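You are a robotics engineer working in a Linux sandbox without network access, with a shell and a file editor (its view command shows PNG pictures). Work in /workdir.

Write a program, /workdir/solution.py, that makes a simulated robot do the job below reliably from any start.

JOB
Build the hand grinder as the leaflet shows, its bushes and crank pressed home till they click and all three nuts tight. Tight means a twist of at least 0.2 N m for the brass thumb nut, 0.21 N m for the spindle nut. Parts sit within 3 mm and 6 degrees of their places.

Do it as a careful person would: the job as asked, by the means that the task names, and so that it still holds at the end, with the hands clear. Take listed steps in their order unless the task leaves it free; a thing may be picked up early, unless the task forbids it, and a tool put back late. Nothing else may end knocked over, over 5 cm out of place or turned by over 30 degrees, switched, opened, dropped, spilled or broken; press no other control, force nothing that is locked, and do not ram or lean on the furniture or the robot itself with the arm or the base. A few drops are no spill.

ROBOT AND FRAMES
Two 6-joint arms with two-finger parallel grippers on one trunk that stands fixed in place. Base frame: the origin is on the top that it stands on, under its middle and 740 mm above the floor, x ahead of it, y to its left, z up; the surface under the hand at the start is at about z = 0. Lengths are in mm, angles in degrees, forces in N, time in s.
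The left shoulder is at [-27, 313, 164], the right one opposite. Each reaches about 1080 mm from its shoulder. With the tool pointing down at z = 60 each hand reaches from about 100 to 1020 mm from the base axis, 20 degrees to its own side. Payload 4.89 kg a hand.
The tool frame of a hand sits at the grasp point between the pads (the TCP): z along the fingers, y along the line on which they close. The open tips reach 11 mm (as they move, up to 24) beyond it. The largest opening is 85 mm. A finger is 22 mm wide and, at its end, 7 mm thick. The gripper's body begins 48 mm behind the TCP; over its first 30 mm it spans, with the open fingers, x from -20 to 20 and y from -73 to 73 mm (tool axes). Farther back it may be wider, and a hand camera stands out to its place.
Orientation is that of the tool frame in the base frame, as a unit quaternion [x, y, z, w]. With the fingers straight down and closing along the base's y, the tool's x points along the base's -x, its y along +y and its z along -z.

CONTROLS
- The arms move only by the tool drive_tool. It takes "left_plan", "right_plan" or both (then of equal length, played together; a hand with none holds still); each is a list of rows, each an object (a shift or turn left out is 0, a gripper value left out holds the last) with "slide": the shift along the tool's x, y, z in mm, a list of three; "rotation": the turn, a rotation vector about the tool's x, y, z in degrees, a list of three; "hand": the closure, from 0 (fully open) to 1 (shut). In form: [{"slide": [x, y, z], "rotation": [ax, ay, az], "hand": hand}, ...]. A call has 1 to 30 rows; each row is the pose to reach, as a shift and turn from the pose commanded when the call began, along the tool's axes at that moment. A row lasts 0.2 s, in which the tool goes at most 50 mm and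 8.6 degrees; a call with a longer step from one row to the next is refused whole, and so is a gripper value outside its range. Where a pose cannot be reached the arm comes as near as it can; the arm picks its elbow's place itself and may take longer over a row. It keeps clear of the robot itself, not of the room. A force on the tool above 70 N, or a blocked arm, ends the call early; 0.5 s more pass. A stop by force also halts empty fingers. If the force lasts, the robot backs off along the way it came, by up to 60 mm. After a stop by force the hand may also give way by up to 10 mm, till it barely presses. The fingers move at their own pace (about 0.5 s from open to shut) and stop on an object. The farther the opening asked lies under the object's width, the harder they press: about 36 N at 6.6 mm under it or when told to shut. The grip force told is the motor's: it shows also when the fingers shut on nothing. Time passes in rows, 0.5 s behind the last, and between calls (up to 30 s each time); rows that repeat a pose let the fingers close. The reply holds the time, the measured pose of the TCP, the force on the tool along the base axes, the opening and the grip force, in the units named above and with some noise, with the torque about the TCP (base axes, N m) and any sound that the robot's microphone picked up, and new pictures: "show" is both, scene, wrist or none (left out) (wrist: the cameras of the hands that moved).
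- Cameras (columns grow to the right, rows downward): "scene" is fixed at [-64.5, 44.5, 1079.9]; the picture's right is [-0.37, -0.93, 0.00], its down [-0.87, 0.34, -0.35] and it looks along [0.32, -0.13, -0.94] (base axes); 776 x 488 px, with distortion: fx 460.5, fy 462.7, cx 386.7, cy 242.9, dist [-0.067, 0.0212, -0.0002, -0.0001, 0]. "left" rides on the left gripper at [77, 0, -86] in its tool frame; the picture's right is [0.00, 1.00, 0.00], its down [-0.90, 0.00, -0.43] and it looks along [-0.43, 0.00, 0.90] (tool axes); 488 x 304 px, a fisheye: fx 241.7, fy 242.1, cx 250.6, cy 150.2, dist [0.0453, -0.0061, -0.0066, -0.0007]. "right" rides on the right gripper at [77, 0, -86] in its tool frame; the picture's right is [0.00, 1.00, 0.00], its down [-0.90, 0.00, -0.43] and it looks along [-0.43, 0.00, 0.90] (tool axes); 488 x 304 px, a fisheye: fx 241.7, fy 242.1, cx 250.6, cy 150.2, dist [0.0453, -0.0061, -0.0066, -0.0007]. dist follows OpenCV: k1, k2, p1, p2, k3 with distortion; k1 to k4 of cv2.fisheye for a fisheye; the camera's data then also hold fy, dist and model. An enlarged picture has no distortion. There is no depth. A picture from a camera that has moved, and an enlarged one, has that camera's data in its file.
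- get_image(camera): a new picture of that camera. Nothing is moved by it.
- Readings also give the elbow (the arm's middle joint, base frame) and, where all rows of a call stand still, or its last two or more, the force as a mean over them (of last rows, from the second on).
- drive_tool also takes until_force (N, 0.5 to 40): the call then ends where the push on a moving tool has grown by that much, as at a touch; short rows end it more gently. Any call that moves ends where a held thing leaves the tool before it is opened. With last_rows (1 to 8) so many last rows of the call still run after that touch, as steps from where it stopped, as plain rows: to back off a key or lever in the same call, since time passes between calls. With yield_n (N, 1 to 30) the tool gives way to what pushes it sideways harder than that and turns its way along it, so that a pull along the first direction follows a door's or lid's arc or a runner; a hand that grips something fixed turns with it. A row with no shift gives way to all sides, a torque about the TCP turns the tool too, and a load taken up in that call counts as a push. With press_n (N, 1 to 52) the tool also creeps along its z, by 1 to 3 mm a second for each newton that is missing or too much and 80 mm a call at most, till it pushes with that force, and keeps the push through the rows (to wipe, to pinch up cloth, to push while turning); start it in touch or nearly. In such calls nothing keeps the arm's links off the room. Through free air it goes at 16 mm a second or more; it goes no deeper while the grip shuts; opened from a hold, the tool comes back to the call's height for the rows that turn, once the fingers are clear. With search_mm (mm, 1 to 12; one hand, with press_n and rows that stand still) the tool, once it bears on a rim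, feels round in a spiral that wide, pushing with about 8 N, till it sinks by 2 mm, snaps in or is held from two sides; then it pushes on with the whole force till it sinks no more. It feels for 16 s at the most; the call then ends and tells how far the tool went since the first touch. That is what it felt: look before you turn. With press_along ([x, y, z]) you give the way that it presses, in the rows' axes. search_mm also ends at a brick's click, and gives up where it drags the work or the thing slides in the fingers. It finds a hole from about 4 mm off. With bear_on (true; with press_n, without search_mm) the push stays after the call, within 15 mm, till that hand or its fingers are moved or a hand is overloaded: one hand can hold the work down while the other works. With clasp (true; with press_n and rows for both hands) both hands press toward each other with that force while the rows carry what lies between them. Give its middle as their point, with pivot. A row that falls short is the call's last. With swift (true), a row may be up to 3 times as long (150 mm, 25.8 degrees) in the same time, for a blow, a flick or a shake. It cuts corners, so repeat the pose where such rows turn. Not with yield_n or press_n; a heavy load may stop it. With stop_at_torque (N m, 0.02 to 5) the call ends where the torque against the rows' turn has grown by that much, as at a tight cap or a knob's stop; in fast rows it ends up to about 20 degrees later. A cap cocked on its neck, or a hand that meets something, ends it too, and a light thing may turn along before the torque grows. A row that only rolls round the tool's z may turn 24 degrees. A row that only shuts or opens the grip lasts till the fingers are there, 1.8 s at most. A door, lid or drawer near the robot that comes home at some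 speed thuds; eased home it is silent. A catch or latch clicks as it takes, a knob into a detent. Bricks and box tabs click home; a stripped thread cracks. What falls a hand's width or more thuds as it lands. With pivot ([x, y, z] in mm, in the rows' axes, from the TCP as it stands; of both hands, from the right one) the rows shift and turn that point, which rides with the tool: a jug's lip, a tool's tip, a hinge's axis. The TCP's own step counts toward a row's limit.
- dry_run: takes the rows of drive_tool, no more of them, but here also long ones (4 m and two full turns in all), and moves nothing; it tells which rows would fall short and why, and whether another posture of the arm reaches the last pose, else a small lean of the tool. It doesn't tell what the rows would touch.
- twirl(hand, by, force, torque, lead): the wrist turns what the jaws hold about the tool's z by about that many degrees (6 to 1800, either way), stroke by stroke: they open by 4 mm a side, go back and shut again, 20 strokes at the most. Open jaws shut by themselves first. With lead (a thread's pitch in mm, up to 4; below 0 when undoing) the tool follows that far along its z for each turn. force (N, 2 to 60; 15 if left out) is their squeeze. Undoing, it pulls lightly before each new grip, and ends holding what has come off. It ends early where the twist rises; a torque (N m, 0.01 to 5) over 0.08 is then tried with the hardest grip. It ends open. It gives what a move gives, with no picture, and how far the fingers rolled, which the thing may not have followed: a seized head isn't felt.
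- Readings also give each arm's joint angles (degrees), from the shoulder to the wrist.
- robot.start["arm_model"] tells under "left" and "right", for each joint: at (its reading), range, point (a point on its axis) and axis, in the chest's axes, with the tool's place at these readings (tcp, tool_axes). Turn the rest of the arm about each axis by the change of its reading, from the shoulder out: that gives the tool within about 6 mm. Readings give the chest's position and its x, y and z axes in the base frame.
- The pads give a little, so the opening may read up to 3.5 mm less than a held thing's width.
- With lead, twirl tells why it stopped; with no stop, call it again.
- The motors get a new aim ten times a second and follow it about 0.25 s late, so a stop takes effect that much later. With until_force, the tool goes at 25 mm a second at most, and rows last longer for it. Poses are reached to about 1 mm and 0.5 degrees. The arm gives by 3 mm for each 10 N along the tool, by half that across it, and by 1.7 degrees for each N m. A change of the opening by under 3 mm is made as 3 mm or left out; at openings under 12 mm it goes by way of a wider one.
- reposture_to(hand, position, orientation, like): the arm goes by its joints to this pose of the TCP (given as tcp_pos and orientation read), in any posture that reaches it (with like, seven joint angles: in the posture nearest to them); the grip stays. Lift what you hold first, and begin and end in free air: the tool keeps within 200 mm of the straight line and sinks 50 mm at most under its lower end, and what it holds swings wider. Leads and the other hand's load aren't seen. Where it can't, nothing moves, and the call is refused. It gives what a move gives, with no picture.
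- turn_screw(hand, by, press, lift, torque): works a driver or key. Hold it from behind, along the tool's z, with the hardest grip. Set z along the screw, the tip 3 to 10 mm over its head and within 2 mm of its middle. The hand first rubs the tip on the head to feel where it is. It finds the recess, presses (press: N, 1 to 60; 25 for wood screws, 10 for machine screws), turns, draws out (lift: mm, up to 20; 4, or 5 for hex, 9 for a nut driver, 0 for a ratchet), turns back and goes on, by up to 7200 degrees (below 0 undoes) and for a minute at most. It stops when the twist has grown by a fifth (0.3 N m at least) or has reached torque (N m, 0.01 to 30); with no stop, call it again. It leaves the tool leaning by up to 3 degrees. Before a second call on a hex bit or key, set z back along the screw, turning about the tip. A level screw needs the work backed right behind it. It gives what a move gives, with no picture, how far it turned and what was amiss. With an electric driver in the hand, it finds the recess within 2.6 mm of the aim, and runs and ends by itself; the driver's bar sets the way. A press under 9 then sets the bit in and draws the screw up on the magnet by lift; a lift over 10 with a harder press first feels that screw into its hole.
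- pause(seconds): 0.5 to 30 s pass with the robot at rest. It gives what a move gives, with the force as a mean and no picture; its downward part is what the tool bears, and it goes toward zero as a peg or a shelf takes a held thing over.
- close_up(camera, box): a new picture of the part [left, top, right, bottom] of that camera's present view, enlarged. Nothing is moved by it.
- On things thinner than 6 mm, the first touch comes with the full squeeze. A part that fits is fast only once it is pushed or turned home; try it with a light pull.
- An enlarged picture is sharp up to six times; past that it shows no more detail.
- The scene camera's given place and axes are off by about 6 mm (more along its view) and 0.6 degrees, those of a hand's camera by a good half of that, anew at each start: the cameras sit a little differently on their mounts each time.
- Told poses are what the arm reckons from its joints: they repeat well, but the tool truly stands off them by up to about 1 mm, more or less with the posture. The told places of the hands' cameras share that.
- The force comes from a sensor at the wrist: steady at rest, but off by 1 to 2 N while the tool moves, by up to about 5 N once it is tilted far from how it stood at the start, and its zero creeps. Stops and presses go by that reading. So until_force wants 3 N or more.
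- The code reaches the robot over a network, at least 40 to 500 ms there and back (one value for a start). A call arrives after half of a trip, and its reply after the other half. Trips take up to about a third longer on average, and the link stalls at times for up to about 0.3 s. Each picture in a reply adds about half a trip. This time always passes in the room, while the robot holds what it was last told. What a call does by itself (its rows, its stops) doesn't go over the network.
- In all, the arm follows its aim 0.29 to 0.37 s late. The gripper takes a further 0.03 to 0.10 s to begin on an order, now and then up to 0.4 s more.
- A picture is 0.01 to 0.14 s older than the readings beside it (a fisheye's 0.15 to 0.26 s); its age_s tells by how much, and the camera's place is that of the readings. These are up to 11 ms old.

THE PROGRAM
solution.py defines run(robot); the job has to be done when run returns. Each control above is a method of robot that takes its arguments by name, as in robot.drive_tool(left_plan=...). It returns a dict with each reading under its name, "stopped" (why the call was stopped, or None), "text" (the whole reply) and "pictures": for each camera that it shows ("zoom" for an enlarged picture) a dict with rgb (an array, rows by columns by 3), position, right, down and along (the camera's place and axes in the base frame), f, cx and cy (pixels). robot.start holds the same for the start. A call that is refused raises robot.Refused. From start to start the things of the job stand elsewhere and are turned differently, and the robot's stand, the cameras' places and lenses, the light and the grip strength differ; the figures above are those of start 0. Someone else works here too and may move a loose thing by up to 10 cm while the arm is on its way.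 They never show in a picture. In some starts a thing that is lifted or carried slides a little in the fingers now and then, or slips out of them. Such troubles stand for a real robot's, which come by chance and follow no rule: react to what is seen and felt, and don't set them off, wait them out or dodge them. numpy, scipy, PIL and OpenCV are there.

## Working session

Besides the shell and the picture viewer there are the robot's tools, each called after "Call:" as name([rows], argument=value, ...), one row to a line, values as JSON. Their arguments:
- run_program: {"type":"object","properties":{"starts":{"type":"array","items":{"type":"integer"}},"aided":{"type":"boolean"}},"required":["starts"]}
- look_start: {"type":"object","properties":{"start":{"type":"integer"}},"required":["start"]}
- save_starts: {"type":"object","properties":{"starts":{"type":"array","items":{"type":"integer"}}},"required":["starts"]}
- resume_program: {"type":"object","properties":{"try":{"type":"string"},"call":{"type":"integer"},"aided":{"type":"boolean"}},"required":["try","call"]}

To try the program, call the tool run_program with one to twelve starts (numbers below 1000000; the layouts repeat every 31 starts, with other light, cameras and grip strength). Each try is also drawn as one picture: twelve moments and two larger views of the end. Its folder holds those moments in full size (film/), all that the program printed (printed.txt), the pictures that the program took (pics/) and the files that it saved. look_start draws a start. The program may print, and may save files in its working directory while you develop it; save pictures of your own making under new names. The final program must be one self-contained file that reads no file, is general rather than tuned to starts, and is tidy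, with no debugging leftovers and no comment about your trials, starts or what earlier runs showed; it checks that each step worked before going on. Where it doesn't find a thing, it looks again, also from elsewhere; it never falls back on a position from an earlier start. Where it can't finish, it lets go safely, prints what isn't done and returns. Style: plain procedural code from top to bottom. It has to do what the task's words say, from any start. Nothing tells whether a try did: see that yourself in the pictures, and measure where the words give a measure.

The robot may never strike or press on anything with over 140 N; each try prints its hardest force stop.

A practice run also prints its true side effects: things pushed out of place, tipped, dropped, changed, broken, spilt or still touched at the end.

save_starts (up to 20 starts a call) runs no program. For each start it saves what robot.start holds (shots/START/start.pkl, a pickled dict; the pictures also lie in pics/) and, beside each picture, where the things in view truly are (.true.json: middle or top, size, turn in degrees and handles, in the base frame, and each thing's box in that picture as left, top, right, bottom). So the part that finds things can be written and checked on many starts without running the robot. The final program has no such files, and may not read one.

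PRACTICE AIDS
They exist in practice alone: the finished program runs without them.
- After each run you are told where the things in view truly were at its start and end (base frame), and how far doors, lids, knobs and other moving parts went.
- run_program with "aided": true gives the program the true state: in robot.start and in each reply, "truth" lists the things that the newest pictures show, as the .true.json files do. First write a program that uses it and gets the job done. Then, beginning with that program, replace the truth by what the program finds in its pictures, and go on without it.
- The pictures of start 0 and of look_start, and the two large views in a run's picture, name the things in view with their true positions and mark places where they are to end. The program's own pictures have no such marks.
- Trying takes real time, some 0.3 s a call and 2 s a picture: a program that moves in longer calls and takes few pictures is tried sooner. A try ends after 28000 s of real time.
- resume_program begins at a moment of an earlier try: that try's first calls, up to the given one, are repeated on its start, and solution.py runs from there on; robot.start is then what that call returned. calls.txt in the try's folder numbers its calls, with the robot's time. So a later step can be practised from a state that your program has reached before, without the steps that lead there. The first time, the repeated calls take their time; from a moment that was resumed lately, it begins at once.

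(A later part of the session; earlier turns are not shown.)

```bash
cd /workdir; cat src/56_watch.py; cat src/90_run.py
```

```text
# ------------------------------------------------------------------ keeping track of the bench

SPREAD = 680.0  # the parts of the job lie no farther than this to either side of the bed


def forget(thing):
    THINGS[:] = [other for other in THINGS if other is not thing]


def forget_doubles(part):
    """Forgets the boxes of clutter that are nothing but this part."""
    points = apply(part["pose"], part_skin(part["name"]))
    for box in named("clutter"):
        if cdist(points[:, :2], bulk(box)[0][None, :2]).min() < 10:
            forget(box)


def known(*but):
    """The things whose looks are known, without these."""
    return [thing for thing in standing(*but) if thing["name"] in (*SHAPES, "leaflet")]


def is_calibrated(hand):
    return ARMS[hand]["slack"] < 2


def open_bench(points, spread=SPREAD):
    """Which points lie over the open bench, within this spread of the bed."""
    flat = np.reshape(points, (-1, 3)) * (1, 1, 0)
    free = (flat[:, 0] > -40) & (distance(MAST["shape"], flat + 10 * UP) > 15)
    for hand in SIDE:
        free &= np.linalg.norm(flat - foot(hand), axis=1) > 75
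    for wall in named("wall"):
        free &= flat[:, 0] < wall["pose"][0, 3] - 12
    for bed in named("bed"):
        free &= np.abs(flat[:, 1] - bed["pose"][1, 3]) < spread
    for leaf in named("leaflet"):
        for z in range(0, 270, 30):
            free &= distance(leaf["shape"], apply(inverse(leaf["pose"]), flat + z * UP)) > 8
    return free.reshape(np.shape(points)[:-1])


def bench_points(middle, radius, step):
    points = shift_grid(radius, (10,), step) + (*middle[:2], 0)
    return points[open_bench(points)]


def would_see(hand, tool, other, points, far):
    """Which points a hand's camera would see from a pose."""
    camera, balls = tool @ CAMERA_MOUNT, body(hand, tool, other)
    x, y, z = apply(inverse(camera), points).T
    seen = (np.abs(x) < 0.7 * z) & (y > -0.7 * z) & (y < 0.08 * z) & (x ** 2 + y ** 2 + z ** 2 < (1.35 * far) ** 2)
    rays, middles = points[seen] - camera[:3, 3], balls[:, :3] - camera[:3, 3]
    lengths = np.linalg.norm(rays, axis=1)
    ahead = middles @ rays.T / lengths
    aside = (middles ** 2).sum(1)[:, None] - ahead ** 2 + (ahead - np.clip(ahead, 0, lengths)) ** 2
    seen[seen] = (aside > (balls[:, 3:] + 15) ** 2).all(0)
    return seen


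def shows(view, points, far=np.inf):
    """Which points a view shows from no more than about this far."""
    near = np.linalg.norm(points - view["pose"][:3, 3], axis=1) < 1.4 * far
    return near & (seen_at(view, view["label"], points[None])[0] > 0)


def watch(robot, points, far, views=(), least=1, fixed=None, blockers=()):
    """More views, till each point is shown from two sides or no view adds so many points at least.

    With fixed, only that hand looks, and its arm doesn't swing. The views have to see past the blockers.
    """
    views, tries = list(views), np.full(len(points), 3)
    near, hands = cdist(points, points) < far / 3, [fixed] if fixed else list(SIDE)
    swing = posture(hands[0], ARMS[hands[0]]["aim"])[0]
    while True:
        shown = [(view["pose"][:3, 3], unblocked(points, shows(view, points, far), view["pose"][:3, 3], blockers))
                 for view in views]
        owed = sum((seen for _, seen in shown), np.zeros(len(points))) < 2
        wanted = owed & (tries > 0)
        counts = wanted * near[:, wanted].sum(1)
        if not (counts >= least).any():
            return views
        away = cdist(points, [ARMS[hand]["aim"][:3, 3] for hand in hands]).min(1)
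        group = near[(counts * (counts >= least) / (away + far)).argmax()] & wanted
        spot, tries = points[group].mean(0), tries - group
        for hand in sorted(hands, key=lambda hand: size(spot - foot(hand)) + 300 * (not is_calibrated(hand))):
            other = ARMS[OTHER[hand]]["aim"] if fixed else parking(OTHER[hand], [spot])[0]
            options = []
            for more, yaw, slant in product((1, 1.2), range(0, 360, 30), (-30, -15, 15, 30, 45)):
                tool = viewpoint(spot, far * more, yaw, slant, 14)
                if fixed:
                    tool = tool_of(hand, np.r_[swing, posture(hand, tool)[1:]])
                gained, camera = owed & would_see(hand, tool, other, points, far), (tool @ CAMERA_MOUNT)[:3, 3]
                for eye, seen in shown:
                    gained &= ~seen | (size(eye - camera) > 0.55 * far * more)
                if gained[group].mean() > 0.5 and unblocked(points, gained, camera, blockers).sum() >= least:
                    cost = effort(hand, tool) + 30 * more + max(90 - lowest(tool, 60), 0)
                    options.append((gained.sum() / cost, tool))
            options.sort(key=lambda option: -option[0])
            if options and not fixed:
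                make_way(robot, hand, [spot])
            if go_to_one(robot, hand, [tool for _, tool in options]):
                middle = points.mean(0)
                radius = np.linalg.norm(points - middle, axis=1).max() + 30
                views.append(read_colours(look(robot, hand, middle if radius < 0.6 * far else None, radius)))
                break
        else:
            tries[group] = 0


def take_stock(views, middle, radius, wanted=()):
    """Brings the list of things up to what the views show round a spot; gives the parts that are new.

    What is doubtful is first taken for one of the wanted parts.
    """
    def within(points):
        return np.linalg.norm((points - middle)[..., :2], axis=-1) < radius

    unexplained(views, [])
    for thing in standing():
        centre = bulk(thing)[0]
        if thing["name"] in SEATS and within(centre) and any(shows(view, centre[None]) for view in views):
            doubtful = wanted and (thing["sure"] < 0.6 or thing["name"] not in dict(TO_DO))
            if doubtful or compare(views, thing["name"], thing["pose"], 4)["sure"] < 0.3:
                forget(thing)
    unexplained(views, known(), 0.1)
    parts = find_parts(views, wanted, lambda at: within(at) and open_bench(at))
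    explain(views, known())
    parts += find_parts(views, list(dict(TO_DO)), lambda at: within(at) and open_bench(at))
    for box in named("clutter"):
        wood, other = votes(views, (box["pose"][:3, 3] + 5 * UP)[None, None])
        if wood > 1 + other or any(size((bulk(box)[0] - bulk(part)[0])[:2]) < 20 for part in parts):
            forget(box)
    explain(views, named("clutter"))
    THINGS.extend(parts + find_clutter(views, lambda at: within(at) & open_bench(at, 1200)))
    return parts


def restock(robot, middle, radius, wanted=()):
    """Looks at the bench round a spot again; gives the parts that are new."""
    far, bed = min(220 + radius / 2, 380), named("bed")[0]
    points = bench_points(middle, radius, far / 10)
    points[distance(bed["shape"], apply(inverse(bed["pose"]), points)) < 0, 2] += 14
    points = points[distance(bed["shape"], apply(inverse(bed["pose"]), points)) > 5]
    views = watch(robot, points, far, least=2, blockers=[(bed["shape"], bed["pose"])])
    return take_stock(views, middle, radius + 20, wanted) if views else []


def find_bed(views):
    """The bed as the views show it, or None."""
    unexplained(views, named("leaflet"))
    green = find_parts(views, ["bed", "bridge"], lambda at: 0 < at[0] < 650)
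    return max((thing for thing in green if thing["name"] == "bed"), key=lambda bed: bed["sure"], default=None)


def wall_at(x):
    return new_thing("wall", frame((x, 0, 0)), [bar(100, 2000, 0, 1500, "paper", 58)])


def near_a_foot(spot):
    return open_bench(spot) and min(size((spot - foot(hand))[:2]) for hand in SIDE) < 350


def look_at_feet(robot):
    """Finds what stands near the feet of the arms before these swing; gives the views."""
    THINGS.extend([new_thing("unknown", frame(), [bar(300, 2000, 0, 275, "paper", 630)]), wall_at(SAFE_REACH)])
    views = [read_colours(look(robot, hand)) for hand in SIDE]
    for hand in SIDE:
        views = watch(robot, bench_points(foot(hand), 240, 40), 460, views, 3, fixed=hand)
    unexplained(views, [])
    for thing, hand in product(find_parts(views, ["bed", "bridge"], near_a_foot), SIDE):
        views = watch(robot, bench_points(bulk(thing)[0], 140, 40), 460, views, 3, fixed=hand)
    unexplained(views, [])
    for thing in find_parts(views, list(SHAPES), near_a_foot):
        name, pose = thing["name"], thing["pose"]
        if name in ("crank", "pillar"):  # they stand on a block, which isn't known yet
            spot = (*apply(pose, part_skin(name).mean(0))[:2], RACK_TOP + 2)
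            thing["pose"] = frame(spot) @ resting(name, 0, heading(pose[:2, 0]))
        THINGS.append(thing)
    return views


def survey(robot, views=()):
    """Looks the whole bench over, calibrates the cameras on the bed and finds anew all that stands there."""
    for thing in standing(*named("unknown"), *named("wall"), *named("leaflet")):
        thing["name"] = "glimpse"
    for radius in (600, 1100):
        views = watch(robot, bench_points((250, 0), radius, 50), 460, views, 8)
        bed = find_bed(views)
        if bed and bed["sure"] > 0.6:
            break
    if not bed:
        raise Trouble("the bed isn't found")
    THINGS.append(bed)
    middle = bed["pose"][:3, 3]
    views = watch(robot, bench_points(middle, 900, 50), 460, views, 4)
    unexplained(views, [])
    beyond = [bar(half, 1000, 0, high, "paper", 1060 - half, middle[1] + side * (SPREAD + 1020))
              for half, high in ((300, 275), (450, 90)) for side in (-1, 1)]
    THINGS[:] = [bed, new_thing("unknown", frame(), beyond), wall_at(find_wall(views)),
                 *find_leaflet(views, middle[1]), *named("glimpse")]
    for hand in sorted(SIDE, key=lambda hand: size(middle - foot(hand))):
        if size(middle - foot(hand)) < 850 and not is_calibrated(hand):
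            make_way(robot, hand, [middle])
            calibrate(robot, hand, bed)
    for view in views:
        view.update(pose=view["tool"] @ ARMS[view["hand"]]["mount"], slack=ARMS[view["hand"]]["slack"] + 0.5)
    THINGS[:] = standing(*named("glimpse")) + find_racks(views, middle[1])
    take_stock(views, middle, 1300)


def stands_out(view, part):
    """Whether little of a part's own colour lies round it, so that it isn't just a patch on a larger thing."""
    pixel = size(bulk(part)[0] - view["pose"][:3, 3]) / view["f"]
    inner, outer = np.zeros((2, *view["label"].shape), np.uint8)
    for _, polygon in patches(view, part["shape"], part["pose"]):
        fill(inner, polygon, 1, int(2 / pixel) + 1)
        fill(outer, polygon, 1, int(10 / pixel) + 2)
    ring = view["left"][outer > inner]
    return (WORTH[MAIN_COLOUR.get(part["name"], "grey")][ring] > 0.6).sum() < 0.3 * len(ring)


def settle(views, part, guess, faces, leaning, turn):
    """Draws a guess, turned a little, onto the edges; gives how well edges and outline agree, and the pose."""
    name, level = part["name"], abs(guess["pose"][2, 2]) > 0.999 and not leaning
    if not (level and name in ROUND):
        guess = turned_to_fit(views, guess, np.eye(3) if leaning else [UP], (10, 5, 2))
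    middle, low = apply(guess["pose"], part_skin(name).mean(0)), underside(name, guess["pose"])
    firm = [z for z in faces if not leaning and abs(low - z) < (2.5 if level else 6)]
    part["pose"] = frame(middle, turn * UP) @ frame(-middle) @ raised(guess["pose"], firm[0] - low if firm else 0)
    give = (4, 4, 0.1, 0.01, 0.01) if firm and level else (4, 4, 4, 4, 4) if leaning else (4, 4, 4, 1, 1)
    if not level:
        shafts, wheels = ([p for p in part["shape"] if bool(p["teeth"]) == toothed] for toothed in (False, True))
        for reach in (4, 2):
            others = neighbours(part) + [(wheels, part["pose"])]
            part["pose"] = fit(views, shafts, part["pose"], np.array([*give, 4]), others=others, reach=reach)
    agreed = measure(views, part, 2 * level, (*give, 0.01 if level and name in ROUND else 4))
    return agreed, compare(views, name, part["pose"], 2)["sure"], part["pose"]


def resting_guesses(views, part, middle, heights, faces):
    """The best guesses at a part that rests in one of its own ways near this middle."""
    name, guesses = part["name"], {}
    for pose, _ in resting_poses(name):
        guess = compare(views, name, frame(middle * (1, 1, 0)) @ pose, 20, heights, 1.8)
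        rest = tuple(np.round(pose[2, :3], 2))
        guesses[rest] = max(guesses.get(rest, guess), guess, key=merit)
    upright = grounded(name, guesses[0, 0, 1]["pose"])
    return [*sorted(guesses.values(), key=merit, reverse=True)[:2], compare(views, name, part["pose"], 6),
            *(compare(views, name, raised(upright, z), 14) for z in faces)]


def leaning_guesses(views, name, middle, heights):
    """The best guesses at a part that leans on something near this middle, in whatever way."""
    spins = (0,) if name in ROUND else range(0, 360, 90)
    poses = [frame(middle * (1, 1, 0), yaw * UP) @ resting(name, tilt, spin)
             for tilt, spin, yaw in product(range(14, 180, 14), spins, range(0, 360, 24))]
    guesses = [compare(views, name, pose, 45, heights[::2], 2.4) for pose in poses]
    guesses = [turned_to_fit(views, guess, np.eye(3), (8, 4), (-3, 0, 3))
               for guess in sorted(guesses, key=merit, reverse=True)[:8]]
    return sorted(guesses, key=merit, reverse=True)[:4]


def confirm(views, part):
    """Finds how a part lies in close views, by outline and then by edges; tells whether they bear it out."""
    middle, fits = apply(part["pose"], part_skin(part["name"]).mean(0)), []
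    heights, faces = levels(middle, part), sorted({RACK_TOP, *floors(middle, part)})
    unexplained(views, known(part), 0.1)
    guesses = resting_guesses(views, part, middle, heights, faces)
    for turn, guess, leaning in product((0, 6, -6), guesses, (False, True)):
        level = abs(guess["pose"][2, 2]) > 0.999
        if not (level and leaning or turn and (level or max(agreed for agreed, _, _ in fits) > 0.55)):
            fits.append(settle(views, part, guess, faces, leaning, turn))
            if fits[-1][0] > 0.75 and fits[-1][1] > 0.6:
                break
    if max(agreed for agreed, _, _ in fits) < 0.55 and neighbours(part):
        guesses = leaning_guesses(views, part["name"], middle, heights)
        leaning = [settle(views, part, guess, faces, True, 0) for guess in guesses]
        fits += [fitted for fitted in leaning if min(fitted[:2]) > 0.5]
    agreed, part["sure"], part["pose"] = max(fits, key=lambda fitted: fitted[0] + fitted[1] / 2)
    unexplained(views, named("bed") + named("leaflet"))
    return agreed > 0.66 or agreed > 0.45 and part["sure"] > 0.35 and any(stands_out(view, part) for view in views)


def inspect(robot, part):
    """Looks closely at what is taken for a part; gives the part that really is there, or None."""
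    middle, radius = bulk(part)
    points = apply(part["pose"], part_skin(part["name"]))
    views = watch(robot, points[::len(points) // 16], 160 + radius, least=5, blockers=neighbours(part))
    if not views:
        part["name"] = "clutter"
        return None
    if confirm(views, part):
        return part
    forget(part)
    found = None
    for other in take_stock(views, middle, radius + 15):
        if confirm(views, other):
            found = other if other["name"] == part["name"] else found
        else:
            other["name"] = "clutter"
    if not any(size((bulk(thing)[0] - middle)[:2]) < 25 for thing in THINGS):
        restock(robot, middle, 130)
    return found


def fetch(robot, name):
    """A loose part of this name, closely measured: one that is surely seen, and the nearest to the bed."""
    middle = named("bed")[0]["pose"][:3, 3]

    def cost(part):
        return size(bulk(part)[0] - middle) + 3000 * max(0.7 - part["sure"], 0)

    for last in (False, False, True):
        for _ in range(5):
            part = named(name) and inspect(robot, min(named(name), key=cost))
            if part:
                return part
        if not last:
            restock(robot, middle, 900, [name])
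    raise Trouble(f"no {name} is found")


def clear_hands(robot):
    """Puts down what a hand still holds and parks both arms."""
    for hand, arm in ARMS.items():
        try:
            if arm["load"]:
                part = arm["load"][0]
                if not set_down(robot, hand, 40, free_places(part, resting(part["name"], 0, 0))):
                    sink(robot, hand, raised(arm["aim"], -lowest(arm["aim"], arm["gap"], arm["load"])), 4)
                    let_go(robot, hand, arm["gap"] + 12, 40)
            elif arm["grip"] > 10 and arm["gap"] > 3:
                let_go(robot, hand, arm["gap"] + 12, 70)
        except Slipped:
            arm["load"] = None
    for hand in SIDE:
        make_way(robot, hand, [bed["pose"][:3, 3] for bed in named("bed")] or [np.array([300.0, 0, 0])])


def run(robot):
    wake(robot)
    TO_DO[:] = STEPS
    try:
        survey(robot, look_at_feet(robot))
        if shift_bed(robot) | clear_shoulders(robot):
            survey(robot)
        while TO_DO:
            clear_shoulders(robot)
            mount(robot, *TO_DO[0])
            TO_DO.pop(0)
        print("The grinder is built.")
    except Exception as trouble:
        print(f"Stopped: {trouble}. Not done: {', '.join(name for name, _ in TO_DO)}.")
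    try:
        clear_hands(robot)
    except robot.Refused as refusal:
        print(f"The hands aren't clear: {refusal}")
```

```bash
cd /workdir; grep -n "stroke\|twirl\|wrench" runs/059_start211/log.txt | tail -40 | cut -c1-260; cat dev/drv.py; sed -n 100,175p src/40_move.py
```

```text
403:[702 1468s]    drive_tool left {'stroke': 6.0} p=[193.7, 92.0, 112.4] F=[1.2, -0.7, -0.1] T=[0.13, 0.14, -0.04] gap=25.9 [] 
404:[703 1470s]    drive_tool left {'stroke': 6.0} p=[193.8, 92.0, 112.3] F=[1.4, -0.6, -0.2] T=[0.11, 0.2, -0.02] gap=25.9 [] 
405:[704 1471s]    drive_tool left {'stroke': 6.0} p=[193.8, 92.0, 112.3] F=[1.3, -0.8, -0.2] T=[0.11, 0.17, -0.03] gap=25.9 [] 
406:[708 1478s]    drive_tool left {'stroke': 6.0} p=[194.0, 92.0, 112.7] F=[1.3, -1.2, -0.3] T=[0.2, 0.18, -0.02] gap=25.9 [] 
407:[709 1479s]    drive_tool left {'stroke': 6.0} p=[194.0, 92.0, 112.7] F=[1.5, -1.1, -0.4] T=[0.18, 0.21, -0.03] gap=25.9 [] 
408:[710 1480s]    drive_tool left {'stroke': 6.0} p=[194.0, 92.0, 112.7] F=[1.3, -0.7, -0.1] T=[0.13, 0.17, -0.03] gap=25.9 [] 
409:[711 1482s]    drive_tool left {'stroke': 6.0} p=[194.0, 92.0, 112.6] F=[2.0, -1.0, -0.2] T=[0.16, 0.27, -0.03] gap=25.9 [] 
410:[712 1483s]    drive_tool left {'stroke': 6.0} p=[194.1, 92.2, 112.6] F=[1.3, -0.7, 0.3] T=[0.19, 0.06, -0.01] gap=25.9 [] 
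411:[716 1490s]    drive_tool left {'stroke': 6.0} p=[193.9, 92.0, 112.6] F=[1.2, -1.1, 0.2] T=[0.16, 0.17, 0.02] gap=25.9 [] 
412:[717 1491s]    drive_tool left {'stroke': 6.0} p=[193.9, 92.1, 112.6] F=[0.9, -0.9, 0.7] T=[0.18, 0.12, 0.04] gap=25.9 [] 
413:[718 1493s]    drive_tool left {'stroke': 6.0} p=[193.9, 92.1, 112.6] F=[1.0, -1.0, 0.1] T=[0.15, 0.11, 0.02] gap=25.9 [] 
414:[719 1494s]    drive_tool left {'stroke': 6.0} p=[193.9, 92.1, 112.6] F=[0.9, -1.4, 0.1] T=[0.19, 0.17, 0.1] gap=25.9 [] 
415:[720 1495s]    drive_tool left {'stroke': 6.0} p=[194.0, 92.1, 112.6] F=[1.6, -0.8, 0.5] T=[0.16, 0.28, 0.26] gap=26.3 [] 
416:[724 1502s]    drive_tool left {'stroke': 6.0} p=[193.9, 92.0, 112.5] F=[1.0, -1.0, 0.0] T=[0.18, 0.0, 0.21] gap=26.3 [] 
417:[725 1503s]    drive_tool left {'stroke': 6.0} p=[193.9, 92.0, 112.4] F=[1.3, -1.7, 0.3] T=[0.22, 0.03, 0.1] gap=26.6 [] 
418:[726 1505s]    drive_tool left {'stroke': 6.0} p=[193.9, 92.1, 112.3] F=[1.0, -1.6, 0.1] T=[0.07, 0.22, 0.04] gap=26.6 [] 
419:[727 1506s]    drive_tool left {'stroke': 6.0} p=[193.9, 92.2, 112.3] F=[1.2, -0.2, 1.0] T=[0.11, 0.2, 0.04] gap=26.6 [] 
420:[728 1508s]    drive_tool left {'stroke': 6.0} p=[193.9, 92.2, 112.3] F=[1.6, -1.0, 0.4] T=[0.14, 0.08, 0.06] gap=25.9 [] 
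421:[732 1514s]    drive_tool left {'stroke': 6.0} p=[194.2, 91.3, 111.8] F=[1.6, -2.7, 0.0] T=[0.07, 0.18, 0.35] gap=26.3 [] 
422:[734 1516s]   wrench(left (194.2,91.5,112.4 t180.0 y134) 26.60 112.30) -> True [('grinder bed', [185.0, 0.0, 49.0], -90.0), ('pinion spindle', [194.0, -46.0, 76.0], 133.0), ('small grindstone', [410.0, -417.0, 8.0], 135.0), ('spindle nut', [298.0, -125.0, 
524:[867 1770s]    twirl right {'hand': 'right', 'by': 600.0, 'force': 15, 'torque': 0.32, 'lead': 1.25} p=[194.1, -44.8, 151.0] F=[-0.2, 0.1, -0.2] T=[-0.02, -0.02, -0.06] gap=45.9 ['fingers rolled: 600.0', 'strokes: 5'] 
526:[869 1812s]    twirl right {'hand': 'right', 'by': 600.0, 'force': 15, 'torque': 0.32, 'lead': 1.25} p=[194.0, -45.2, 148.7] F=[-0.1, 0.1, -0.3] T=[-0.01, -0.02, -0.06] gap=45.9 ['fingers rolled: 600.0', 'strokes: 5'] 
528:[871 1862s]    twirl right {'hand': 'right', 'by': 600.0, 'force': 15, 'torque': 0.32, 'lead': 1.25} p=[194.7, -45.2, 147.4] F=[-0.1, 0.2, -0.4] T=[-0.03, -0.02, -0.05] gap=45.9 ['fingers rolled: 600.0', 'strokes: 5'] 
530:[873 1882s]    twirl right {'hand': 'right', 'by': 261.2318724434699, 'force': 15, 'torque': 0.32, 'lead': 1.25} p=[194.7, -44.3, 146.8] F=[0.0, 0.0, -0.5] T=[-0.01, -0.01, -0.06] gap=45.9 ['fingers rolled: 261.0', 'strokes: 3'] 
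532:[875 1899s]    twirl right {'hand': 'right', 'by': 180.0, 'force': 15, 'torque': 0.32, 'lead': 1.25} p=[195.5, -44.8, 145.8] F=[0.1, -0.2, -0.4] T=[0.02, 0.01, -0.05] gap=45.9 ['fingers rolled: 180.0', 'strokes: 2'] 
533:[875 1899s]   twirl_down(right 146.49 15) -> True   
540:[899 1957s]    drive_tool left {'stroke': 6.0} p=[194.0, -45.3, 147.0] F=[1.8, -1.5, 2.6] T=[0.18, 0.18, -0.01] gap=30.3 [] 
541:[900 1958s]    drive_tool left {'stroke': 6.0} p=[194.1, -45.5, 147.0] F=[2.2, -1.9, 2.2] T=[0.13, 0.09, 0.01] gap=30.3 [] 
542:[901 1960s]    drive_tool left {'stroke': 6.0} p=[194.2, -45.0, 147.0] F=[3.9, -4.7, 2.2] T=[0.1, 0.15, 0.03] gap=30.3 [] 
543:[902 1961s]    drive_tool left {'stroke': 6.0} p=[194.1, -45.1, 147.0] F=[4.8, -3.1, 2.2] T=[0.16, 0.21, 0.04] gap=30.3 [] 
544:[903 1962s]    drive_tool left {'stroke': 6.0} p=[194.1, -45.2, 146.9] F=[4.8, -3.2, 2.1] T=[0.11, 0.11, 0.05] gap=30.0 [] 
545:[907 1970s]    drive_tool left {'stroke': 6.0} p=[193.9, -45.2, 147.0] F=[2.1, -1.9, 2.6] T=[0.21, 0.15, 0.09] gap=30.0 [] 
546:[908 1971s]    drive_tool left {'stroke': 6.0} p=[194.0, -45.1, 147.0] F=[1.4, -4.1, 2.3] T=[0.12, 0.23, 0.08] gap=30.0 [] 
547:[909 1972s]    drive_tool left {'stroke': 6.0} p=[194.0, -45.3, 147.0] F=[1.9, -2.0, 2.5] T=[0.18, 0.13, 0.1] gap=30.0 [] 
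548:[910 1974s]    drive_tool left {'stroke': 6.0} p=[193.9, -45.1, 147.0] F=[3.2, -4.9, 2.1] T=[0.09, 0.18, 0.16] gap=30.0 [] 
549:[911 1975s]    drive_tool left {'stroke': 6.0} p=[194.2, -45.2, 146.9] F=[1.0, -4.0, 2.1] T=[0.0, 0.12, 0.17] gap=30.0 [] 
550:[915 1982s]    drive_tool left {'stroke': 6.0} p=[193.7, -45.0, 146.6] F=[3.9, -3.4, -0.2] T=[0.17, 0.12, 0.18] gap=30.0 [] 
551:[916 1983s]    drive_tool left {'stroke': 6.0} p=[193.9, -45.1, 146.6] F=[2.3, -2.5, -0.5] T=[0.2, 0.14, 0.13] gap=30.0 [] 
552:[917 1984s]    drive_tool left {'stroke': 6.0} p=[193.8, -45.1, 146.6] F=[4.4, -3.6, -0.1] T=[0.14, 0.17, 0.22] gap=30.0 [] 
553:[919 1986s]   wrench(left (194.1,-45.3,147.1 t180.0 y-135) 30.60 147.05) -> True [('grinder bed', [185.0, 0.0, 49.0], -90.0), ('pinion spindle', [194.0, -45.0, 76.0], 28.0), ('small grindstone', [194.0, -45.0, 99.0], 121.0), ('spindle nut', [194.0, -45.0, 
"""Development driver: runs the program with logging."""
import sys; sys.path.insert(0,'/workdir/dev')
import lib, time, pickle, traceback, numpy as np, cv2
from aid import NAMES, true_pose
G=lib.__dict__
LOG=open('log.txt','w'); DEPTH=[0]; R=[None]; T0=time.time()
FAILS=[]
def log(*a):
    note=f" !{len(FAILS)} travels failed, first {FAILS[0]}" if FAILS else ''; FAILS.clear()
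    print(f"[{R[0].n} {R[0].t:.0f}s]"+' '*DEPTH[0],*a,note,file=LOG,flush=True)
def P(pose): return f"({pose[0,3]:.1f},{pose[1,3]:.1f},{pose[2,3]:.1f} t{lib.tilt_of(pose):.1f} y{lib.heading(pose[:2,0]):.0f})"
def short(x):
    if isinstance(x,dict):
        if 'grip' in x: return f"plan[{x['hand']} c{x['cost']:.0f} w{x['width']} b{x['back']} pitch{180-lib.tilt_of(x['grip']):.0f} tool{P(x['pose']@x['grip'])}]"
        if 'rgb' in x: return 'view'
        if 'name' in x: return f"{x['name']}{P(x['pose'])}"+(f"s{x['sure']:.2f}" if 'sure' in x else '')
    if isinstance(x,np.ndarray): return P(x) if x.shape==(4,4) else str(np.round(x).astype(int).tolist()) if x.size<7 else f"{len(x)}pts"
    if isinstance(x,(list,tuple)):
        if len(x) and isinstance(x[0],dict) and 'rgb' in x[0]: return f"{len(x)}views"
        if len(x)>3 and not isinstance(x[0],dict): return f"[{len(x)}]"
        return '['+' '.join(short(e) for e in x)+']'
    if isinstance(x,(float,np.floating)): return f"{x:.2f}"
    if isinstance(x,Robot) or callable(x): return ''
    return str(x)
def truth_note(thing):
    ts=[t for t in R[0].truth.values() if NAMES.get(t['name'])==thing['name']]
    if not ts: return ''
    pts=lib.apply(thing['pose'],lib.part_skin(thing['name'])); c=(pts.min(0)+pts.max(0))/2
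    t=min(ts,key=lambda t:np.linalg.norm(c-t['centre']))
    return f"true{t['centre']} tilt{t['tilt']} yaw{t['yaw']} z{t['foot_top_z']}"
class Robot:
    def __init__(s,r): s.r=r; s.Refused=r.Refused; s.start=r.start; s.n=0; s.t=0; s.truth={}; s.pics=0; s.take(r.start)
    def take(s,r):
        for t in r.get('truth') or (): s.truth[(t['name'],tuple(t['centre']))]=t
    def fresh(s,hand):
        if s.start.get('truth'): s.truth={}; s.get_image(camera=hand)
    def __getattr__(s,k):
        f=getattr(s.r,k)
        def g(**kw):
            try: r=f(**kw)
            except s.Refused as e: log('REFUSED',k,str(e)[:200]); raise
            s.n+=1; s.t=r.get('t') or s.t; s.take(r); s.pics+=k=='close_up'
            opts={a:b for a,b in kw.items() if not a.endswith('_plan') and a!='press_along'}
            extra=[l[:170] for l in r['text'].split('\n') if l and not l.startswith(('left','right','chest','t:','truth','stops so far'))]
            if k=='dry_run' and 'fall short' in r['text']: log('DRY',r['text'][28:150].replace('\n',' '))
            if k=='twirl' and s.start.get('truth'):
                s.fresh(kw['hand']); log('truth',[(t['name'],t['centre'],t['yaw']) for t in s.truth.values() if any(w in t['name'] for w in('crank','spindle','bed','stone'))])
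            extra=[e for e in extra if not e.startswith('hardest')]; rows=kw.get('left_plan') or kw.get('right_plan') or [{}]
            if k=='drive_tool' and list(rows[-1])==['rotation']: opts['stroke']=rows[-1]['rotation'][2]
            if k in('drive_tool','twirl') and (extra or 'press_n' in opts or 'stroke' in opts):
                h=kw.get('hand') or ('left' if 'left_plan' in kw else 'right')
                log(f"{k} {h} {opts} p={r.get(h+'_tcp_pos')} F={r.get(h+'_wrist_force')} T={r.get(h+'_ft_torque')} gap={r.get(h+'_finger_gap')} {extra}")
            return r
        return g
def slim(v): return {k:x for k,x in v.items() if k not in('smooth','label','left','redness')}
def dump(name,**kw):
    pickle.dump({'arms':{h:{k:v for k,v in a.items() if k!='lens'} for h,a in lib.ARMS.items()},'things':lib.THINGS,'todo':lib.TO_DO,'n':R[0].n,'truth':list(R[0].truth.values()),**kw},open(f'{name}.pkl','wb'))
def safely(f,*a):
    try: return f(*a)
    except Exception as e: return 'HOOKFAIL '+repr(e)
def wrap(name,before=False,after=None,quiet=None,pre=None):
    f=G[name]
    def g(*a,**k):
        head=name+'('+' '.join(filter(None,[short(x) for x in a]))+')'
        if before: log(head)
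        if pre: safely(pre,*a)
        t=time.process_time(); DEPTH[0]+=1
        try: r=f(*a,**k)
        except BaseException as e:
            DEPTH[0]-=1; log(name,'RAISED',type(e).__name__,e) if before else 0
            if not isinstance(e,(lib.Trouble,lib.Slipped)) and not hasattr(e,'logged'): e.logged=1; log(traceback.format_exc()); print(traceback.format_exc()[-900:])
            raise
        DEPTH[0]-=1
        if not (quiet and quiet(r)): log(name if before else head,'->',short(r),safely(after,r,*a) if after else '',f"cpu{time.process_time()-t:.0f}" if time.process_time()-t>3 else '')
        return r
    G[name]=g
def after_measure(r,views,thing,*a):
    if r<0.5: dump(f'm{R[0].n}',views=[slim(v) for v in views],thing=thing)
    return P(thing['pose'])
def after_inspect(r,robot,part):
    return ''
def after_height(r,robot,hand,part,seat):
    robot.fresh(hand); return truth_note(part)
def after_refit(r,robot,hand,side=()):
    a=lib.ARMS[hand]; robot.fresh(hand); dump(f'r{R[0].n}',views=[slim(v) for v in (*side,LAST[0])],hand=hand,old=OLD[0])
    return f"moved {np.round(a['load'][1][:3,3]-OLD[0][:3,3],1)} turned {np.round(lib.turn_of(a['load'][1]@lib.inverse(OLD[0])),1)} gap {a['gap']} {P(a['load'][0]['pose'])} {truth_note(a['load'][0])}"
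LAST=[None]
OLD=[None]
def pre_refit(robot,hand,*_): OLD[0]=lib.ARMS[hand]['load'][1]
def pre_recover(robot,hand,*_):
    a=lib.ARMS[hand]; log('DROP',short(a['load'][0]),'low',round(lib.lowest(a['tool'],0,a['load'])),'from bed',round(lib.size((a['tool']-lib.named('bed')[0]['pose'])[:2,3]))); print('DROP',short(a['load'][0]))
def after_recover(r,robot,hand,*_):
    robot.fresh(hand); return [(t['name'],t['centre'],t['tilt']) for t in robot.truth.values() if t['tilt']>3]
def pre_stock(views,middle,radius,*_): dump(f's{R[0].n}',views=[slim(v) for v in views],middle=middle,radius=radius)
def after_survey(r,robot,*_):
    return ' '.join(short(t) for t in lib.THINGS if t['name'] not in lib.SEATS)
def after_wrench(robot,h):
    robot.fresh(h); return [(t['name'],t['centre'],t['yaw']) for t in robot.truth.values() if any(w in t['name'] for w in('spindle','bed','stone'))]
def install():
    wrap('look_at_feet',True,after=lambda r,robot:' '.join(short(t) for t in lib.THINGS[2:])); wrap('clear_shoulders',quiet=lambda r:not r); wrap('shift_bed',quiet=lambda r:not r,after=lambda r,robot:short(lib.named('bed')[0]))
    wrap('survey',True,after_survey); wrap('mount',True,pre=lambda *a:dump(f'c{R[0].n}')); wrap('watch',quiet=lambda r:len(r)==2); wrap('take_stock',pre=pre_stock); wrap('find_bed')
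    wrap('calibrate',after=lambda r,robot,hand,t:f"{np.round((lib.inverse(lib.CAMERA_MOUNT)@lib.ARMS[hand]['mount'])[:3,3],1)} {np.round(lib.turn_of(lib.inverse(lib.CAMERA_MOUNT)@lib.ARMS[hand]['mount']),2)} {P(t['pose'])}")
    wrap('confirm',after=lambda r,v,p:short(p)+' '+truth_note(p),pre=lambda v,p:dump(f'i{R[0].n}',views=[slim(x) for x in v],thing=p)); wrap('inspect',True); wrap('measure',after=after_measure); wrap('plan_move'); wrap('plan_relay'); wrap('plan_drag'); wrap('can_carry',quiet=lambda r:r); wrap('move_neighbour',True); wrap('take',after=lambda r,robot,p,plan:f"gap {lib.ARMS[plan['hand']]['gap']}")
    wrap('refit_load',after=after_refit,pre=pre_refit); wrap('seek_bed',True); wrap('look_from_side'); wrap('bring',quiet=lambda r:r is not None); wrap('sink'); wrap('set_down',True); wrap('insert',True); wrap('height_over',after=after_height); wrap('sits',quiet=lambda r:r)
    wrap('press_home',True); wrap('tighten',True); wrap('hold_stone',after=lambda r,robot,h,*_:P(lib.ARMS[lib.OTHER[h]]['tool'])); wrap('wrench',after=lambda r,robot,h,*_:after_wrench(robot,h)); wrap('twirl_down'); wrap('recover',True,after=after_recover,pre=pre_recover); wrap('restock',True)
    tr=G['travel']
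    def travel(robot,hand,goal):
        r=tr(robot,hand,goal)
        if not r: FAILS.append(hand[0]+P(goal))
        return r
    G['travel']=travel
    lk=G['look']
    def look(*a):
        LAST[0]=lk(*a); return LAST[0]
    G['look']=look
def run(robot,main=None):
    cv2.setNumThreads(1)
    R[0]=Robot(robot); install()
    try: (main or lib.run)(R[0])
    except Exception: log(traceback.format_exc()); print(traceback.format_exc()[-900:])
    dump('end'); print(f"todo {len(lib.TO_DO)} robot {R[0].t:.0f}s real {time.time()-T0:.0f}s cpu {time.process_time():.0f}s pics {R[0].pics}")
    mine = np.vstack([balls, np.c_[points, np.zeros(len(points))]])
    others = arm_balls(OTHER[hand], ARMS[OTHER[hand]]["aim"] if other is None else other)
    return min(least, (cdist(points, balls[:23, :3]) - balls[:23, 3]).min() - 12,
               (cdist(mine[:, :3], others[:, :3]) - others[:, 3] - mine[:, 3:]).min() - 20,
               room_at(mine[4:, :3], mine[4:, 3], [MAST, *named("wall")]), (balls[10:, 2] - balls[10:, 3]).min() - 15,
               room_at(balls[4:, :3], np.maximum(balls[:, 3], BULKY)[4:], standing()) - 3)


# ------------------------------------------------------------------ moving
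# An arm's "aim" is the pose last commanded and its "tool" the pose last measured.


def take_readings(reply):
    for hand, arm in ARMS.items():
        if hand + "_tcp_pos" in reply:
            turn = Rotation.from_quat(reply[hand + "_orientation"]).as_rotvec(degrees=True)
            arm.update(tool=frame(reply[hand + "_tcp_pos"], turn), gap=reply[hand + "_finger_gap"],
                       grip=reply[hand + "_grip_force"], twist=reply[hand + "_ft_torque"][2])
            if arm["load"]:
                arm["load"][0]["pose"] = arm["tool"] @ arm["load"][1]
    return reply


def rows_to(hand, poses):
    """The rows that lead through these poses; their turns run on past half a circle."""
    rows, last = [], np.zeros(3)
    for step in inverse(ARMS[hand]["aim"]) @ np.array(poses):
        turn = turn_of(step)
        last = min((turn, turn * (1 - 360 / max(size(turn), 1e-6))), key=lambda either: size(either - last))
        rows.append({"slide": step[:3, 3].tolist(), "rotation": last.tolist()})
    return rows


def drive(robot, hand, rows, **options):
    """Plays rows and keeps track of the aim, which is drawn toward the measured pose."""
    arm = ARMS[hand]
    reply = take_readings(robot.drive_tool(**{hand + "_plan": rows}, **options))
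    slide = rows[-1].get("slide", (0, 0, 0))
    aim = arm["aim"] @ frame(slide, rows[-1].get("rotation", (0, 0, 0)))
    shift, turn = arm["tool"][:3, 3] - aim[:3, 3], turn_of(arm["tool"] @ inverse(aim))
    trust = 0.2 if size(slide[:2]) > 10 else 0.0
    arm["aim"] = frame(turn=turn * np.where(np.abs(turn) > 0.6, 1, trust)) @ aim
    arm["aim"][:3, 3] = aim[:3, 3] + shift * np.where(np.abs(shift) > 1.1, 1, trust)
    if arm["load"] and arm["gap"] < 3:
        raise Slipped
    return reply


def apart(a, b):
    """The distance and the angle between two poses."""
    cosine = (np.trace(a[:3, :3].T @ b[:3, :3]) - 1) / 2
    return size(b[:3, 3] - a[:3, 3]), float(np.degrees(np.arccos(np.clip(cosine, -1, 1))))


def line(start, goal, step=40.0):
    """Poses on the straight way to a goal."""
    far, angle = apart(start, goal)
    count = max(1, int(np.ceil(max(far / step, angle / 7.5))))
    move = inverse(start) @ goal
    return [start @ frame(move[:3, 3] * k / count, turn_of(move) * k / count) for k in range(1, count + 1)]


def sweep(hand, start, goal, step):
    """Poses on the way that changes the arm's posture evenly."""
    first, last = posture(hand, start), posture(hand, goal)
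    shares = np.linspace(0, 1, 13)
    poses = [tool_of(hand, first + (last - first) * share) for share in shares]
    rows = np.cumsum([0] + [max(np.divide(apart(a, b), (step, 7.3))) + 1e-6 for a, b in zip(poses, poses[1:])])
    shares = np.interp(np.linspace(0, rows[-1], int(rows[-1]) + 2)[1:], rows, shares)
    return [tool_of(hand, first + (last - first) * share) for share in shares]


def route(hand, start, goal, gap, load=None):
    """A clear way to the goal, or None. A load is kept low, an empty hand above all that the bench may hold."""
    things, step = standing(*named("wall"), *(load or ())[:1]) + [MAST, FEET], 26 if load else 44
    limit = min(arm_room(hand, start), max(arm_room(hand, goal), -10), 0) - 1
```

```bash
cd /workdir; ls runs/059_start211 runs/059_start211/pics | head -60; sed -n 1,14p runs/059_start211/log.txt | cut -c1-400; sed -n 1,12p runs/059_start180/log.txt | cut -c1-500; head -40 runs/059_start211/calls.txt | cut -c1-160
```

```text
runs/059_start211:
c143.pkl
c223.pkl
c257.pkl
c294.pkl
c330.pkl
c360.pkl
c395.pkl
c425.pkl
c460.pkl
c511.pkl
c573.pkl
c738.pkl
c773.pkl
c803.pkl
c831.pkl
c927.pkl
c971.pkl
calls.txt
end.pkl
film
film.png
i1005.pkl
i1034.pkl
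i149.pkl
i158.pkl
i177.pkl
i230.pkl
i263.pkl
i305.pkl
i336.pkl
i370.pkl
i401.pkl
i434.pkl
i468.pkl
i517.pkl
i579.pkl
i749.pkl
i779.pkl
i809.pkl
i837.pkl
i92.pkl
i939.pkl
i948.pkl
i979.pkl
log.txt
m1005.pkl
m1034.pkl
m1055.pkl
m168.pkl
m217.pkl
m251.pkl
m288.pkl
m305.pkl
m329.pkl
m336.pkl
m359.pkl
m459.pkl
m510.pkl
m572.pkl
[0 0s] look_at_feet() 
[5 4s]  watch(76pts 460 2views 3) -> 3views   
[8 6s]  watch(76pts 460 3views 3) -> 4views   
[8 6s] look_at_feet -> 4views stone(409.1,-414.0,0.0 t0.0 y-10)s0.86 bush(101.9,147.0,0.0 t0.0 y-8)s0.94 bush(170.5,323.1,0.0 t0.0 y-8)s0.92 bush(52.5,75.7,0.0 t0.0 y-12)s0.48 double gear(-17.8,205.1,0.0 t0.0 y-12)s0.98 pillar(271.2,-252.9,24.0 t0.0 y-5)s0.63 pillar(299.3,-200.6,24.0 t0.0 y10)s0.50 cpu4 
[8 6s] survey(4views) 
[28 44s]  watch(290pts 460 4views 8) -> 9views   
[28 44s]  find_bed(9views) -> bed(194.4,3.5,0.0 t0.0 y-90)s0.89   
[33 56s]   drive_tool right {} p=[144.9, -703.3, 348.0] F=[0.4, 1.1, -0.4] T=[-0.13, 0.08, 0.08] gap=85.1 ['the right upper arm leant on something, up to 44 N'] 
[46 73s]  watch(360pts 460 9views 4) -> 15views   
[65 101s]  calibrate(left bed(194.4,3.5,0.0 t0.0 y-90)s0.89) -> True [-1.7  0.3 -0.2] [-0.2   0.19  0.14] (195.1,-0.7,0.0 t0.0 y-90)  
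[86 133s]  calibrate(right bed(195.1,-0.7,0.0 t0.0 y-90)s0.89) -> True [-0.5  1.2  4.9] [-0.06 -0.37  0.23] (195.0,0.5,0.0 t0.0 y-90)  
[86 133s]  take_stock(15views [194, 4, 0] 1300) -> [bridge(354.9,-33.2,0.0 t0.0 y-90)s0.79 stone(410.3,-417.1,-0.0 t0.0 y5)s0.87 crank(219.7,-366.4,20.0 t0.0 y-118)s0.78 drive gear(282.2,289.4,0.0 t0.0 y10)s0.65 thumb nut(544.8,463.5,12.9 t90.0 y-170)s0.50 thumb nut(-3.7,-103.1,-0.0 t0.0 y15)s0.97 thumb nut(64.3,-207.9,-0.0 t0.0 y-5)s0.99 bush(173.2,322.2,-0.0 t0.0 y-15)s0.93 bush(53.7,74.5,0.0 t0
[86 133s] survey -> None bed(195.0,0.5,0.0 t0.0 y-90)s0.89 unknown(0.0,0.0,0.0 t0.0 y0) wall(648.0,0.0,0.0 t0.0 y0) leaflet(484.0,29.3,132.0 t70.0 y-2) leaflet(580.0,26.7,132.0 t70.0 y-2) rack(332.0,288.0,0.0 t0.0 y78) rack(248.0,-312.0,0.0 t0.0 y61) clutter(156.0,744.0,0.0 t0.0 y90) clutter(162.0,878.0,0.0 t0.0 y45) clutter(180.0,-828.0,0.0 t0.0 y90) clutter(184.0,-880.0,0.0 t0.0 y90) clutter(272
[86 133s]  inspect(crank(219.7,-366.4,20.0 t0.0 y-118)s0.78) 
[0 0s] look_at_feet() 
[5 3s]  watch(76pts 460 2views 3) -> 3views   
[8 7s]  watch(76pts 460 3views 3) -> 4views   
[8 7s] look_at_feet -> 4views stone(408.6,-420.4,-0.0 t0.0 y-5)s0.82 crank(213.8,-369.8,24.0 t0.0 y-112)s0.70 drive gear(279.1,288.7,0.0 t0.0 y8)s0.67 bush(170.1,320.0,0.0 t0.0 y-12)s0.96 bush(101.2,144.8,0.0 t0.0 y-2)s0.91 bush(51.9,72.6,0.0 t0.0 y0)s0.45 double gear(-18.5,201.7,0.0 t0.0 y0)s0.99 pillar(276.3,-278.7,24.0 t0.0 y5)s0.40 pillar(302.2,-213.2,24.0 t0.0 y0)s0.42 cpu4 
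[8 7s] survey(4views) 
[27 40s]  watch(290pts 460 4views 8) -> 9views   
[27 40s]  find_bed(9views) -> bed(193.7,-0.8,0.0 t0.0 y-90)s0.71   
[49 89s]  watch(360pts 460 9views 4) -> 14views  cpu4 
[67 112s]  calibrate(right bed(193.7,-0.8,0.0 t0.0 y-90)s0.71) -> True [ 2.2  3.1 -0.8] [ 0.14  0.2  -0.13] (194.5,0.5,0.0 t0.0 y-90)  
[88 141s]  calibrate(left bed(194.5,0.5,0.0 t0.0 y-90)s0.71) -> True [ 1.7  0.8 -0.4] [0.11 0.11 0.41] (195.2,0.0,0.0 t0.0 y-90)  
[88 141s]  take_stock(14views [194, -1, 0] 1300) -> [bridge(354.8,-33.2,0.0 t0.0 y-90)s0.87 stone(410.7,-416.1,0.0 t0.0 y0)s0.81 crank(220.6,-366.5,22.0 t0.0 y-120)s0.75 drive gear(281.9,290.7,0.0 t0.0 y0)s0.73 thumb nut(-4.3,-104.3,0.0 t0.0 y0)s0.93 thumb nut(65.6,-209.3,0.0 t0.0 y10)s0.95 bush(103.9,146.0,0.0 t0.0 y-2)s0.92 bush(173.6,321.5,0.0 t0.0 y10)s0.94 bush(53.8,74.0,0.0 t0.0 y-10)s0.88 double gear(572.8,523.4,2.5 t32.0 y167)s0.73 double gear(-15.9,203.2,-0.0 t0.0 y-3)s0.95 double gear(
[88 141s] survey -> None bed(195.2,0.0,0.0 t0.0 y-90)s0.71 unknown(0.0,0.0,0.0 t0.0 y0) wall(648.0,0.0,0.0 t0.0 y0) leaflet(488.0,26.7,132.0 t70.0 y2) leaflet(584.0,29.3,132.0 t70.0 y2) rack(332.0,288.0,0.0 t0.0 y76) rack(244.0,-324.0,0.0 t0.0 y61) clutter(-6.0,-746.3,0.0 t0.0 y49) clutter(16.0,496.0,0.0 t0.0 y90) clutter(156.0,748.0,0.0 t0.0 y90) clutter(164.0,860.0,0.0 t0.0 y90) clutter(184.0,-820.0,0.0 t0.0 y63) clutter(468.0,824.0,0.0 t0.0 y90) clutter(556.0,-472.0,0.0 t0.0 y90) clutter(572.
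1 0.1 s close_up
2 0.3 s close_up
3 0.8 s dry_run
4 3.5 s drive_tool
5 3.7 s close_up
6 4.4 s dry_run
7 6.4 s drive_tool
8 6.5 s close_up
9 10.3 s dry_run
10 15.1 s drive_tool
11 15.2 s close_up
12 15.7 s dry_run
13 18.2 s drive_tool
14 18.4 s close_up
15 19.3 s dry_run
16 24.6 s drive_tool
17 27.2 s drive_tool
18 28.3 s drive_tool
19 28.5 s close_up
20 28.9 s dry_run
21 31.5 s drive_tool
22 31.6 s close_up
23 32.1 s dry_run
24 34.7 s drive_tool
25 35.0 s dry_run
26 40.2 s drive_tool
27 44.4 s drive_tool
28 44.5 s close_up
29 47.5 s dry_run
30 51.3 s drive_tool
31 51.4 s close_up
32 51.9 s dry_run
33 55.7 s drive_tool
34 55.8 s close_up
35 56.3 s dry_run
36 59.4 s drive_tool
37 59.6 s close_up
38 60.0 s dry_run
39 64.0 s drive_tool
40 64.1 s close_up
```

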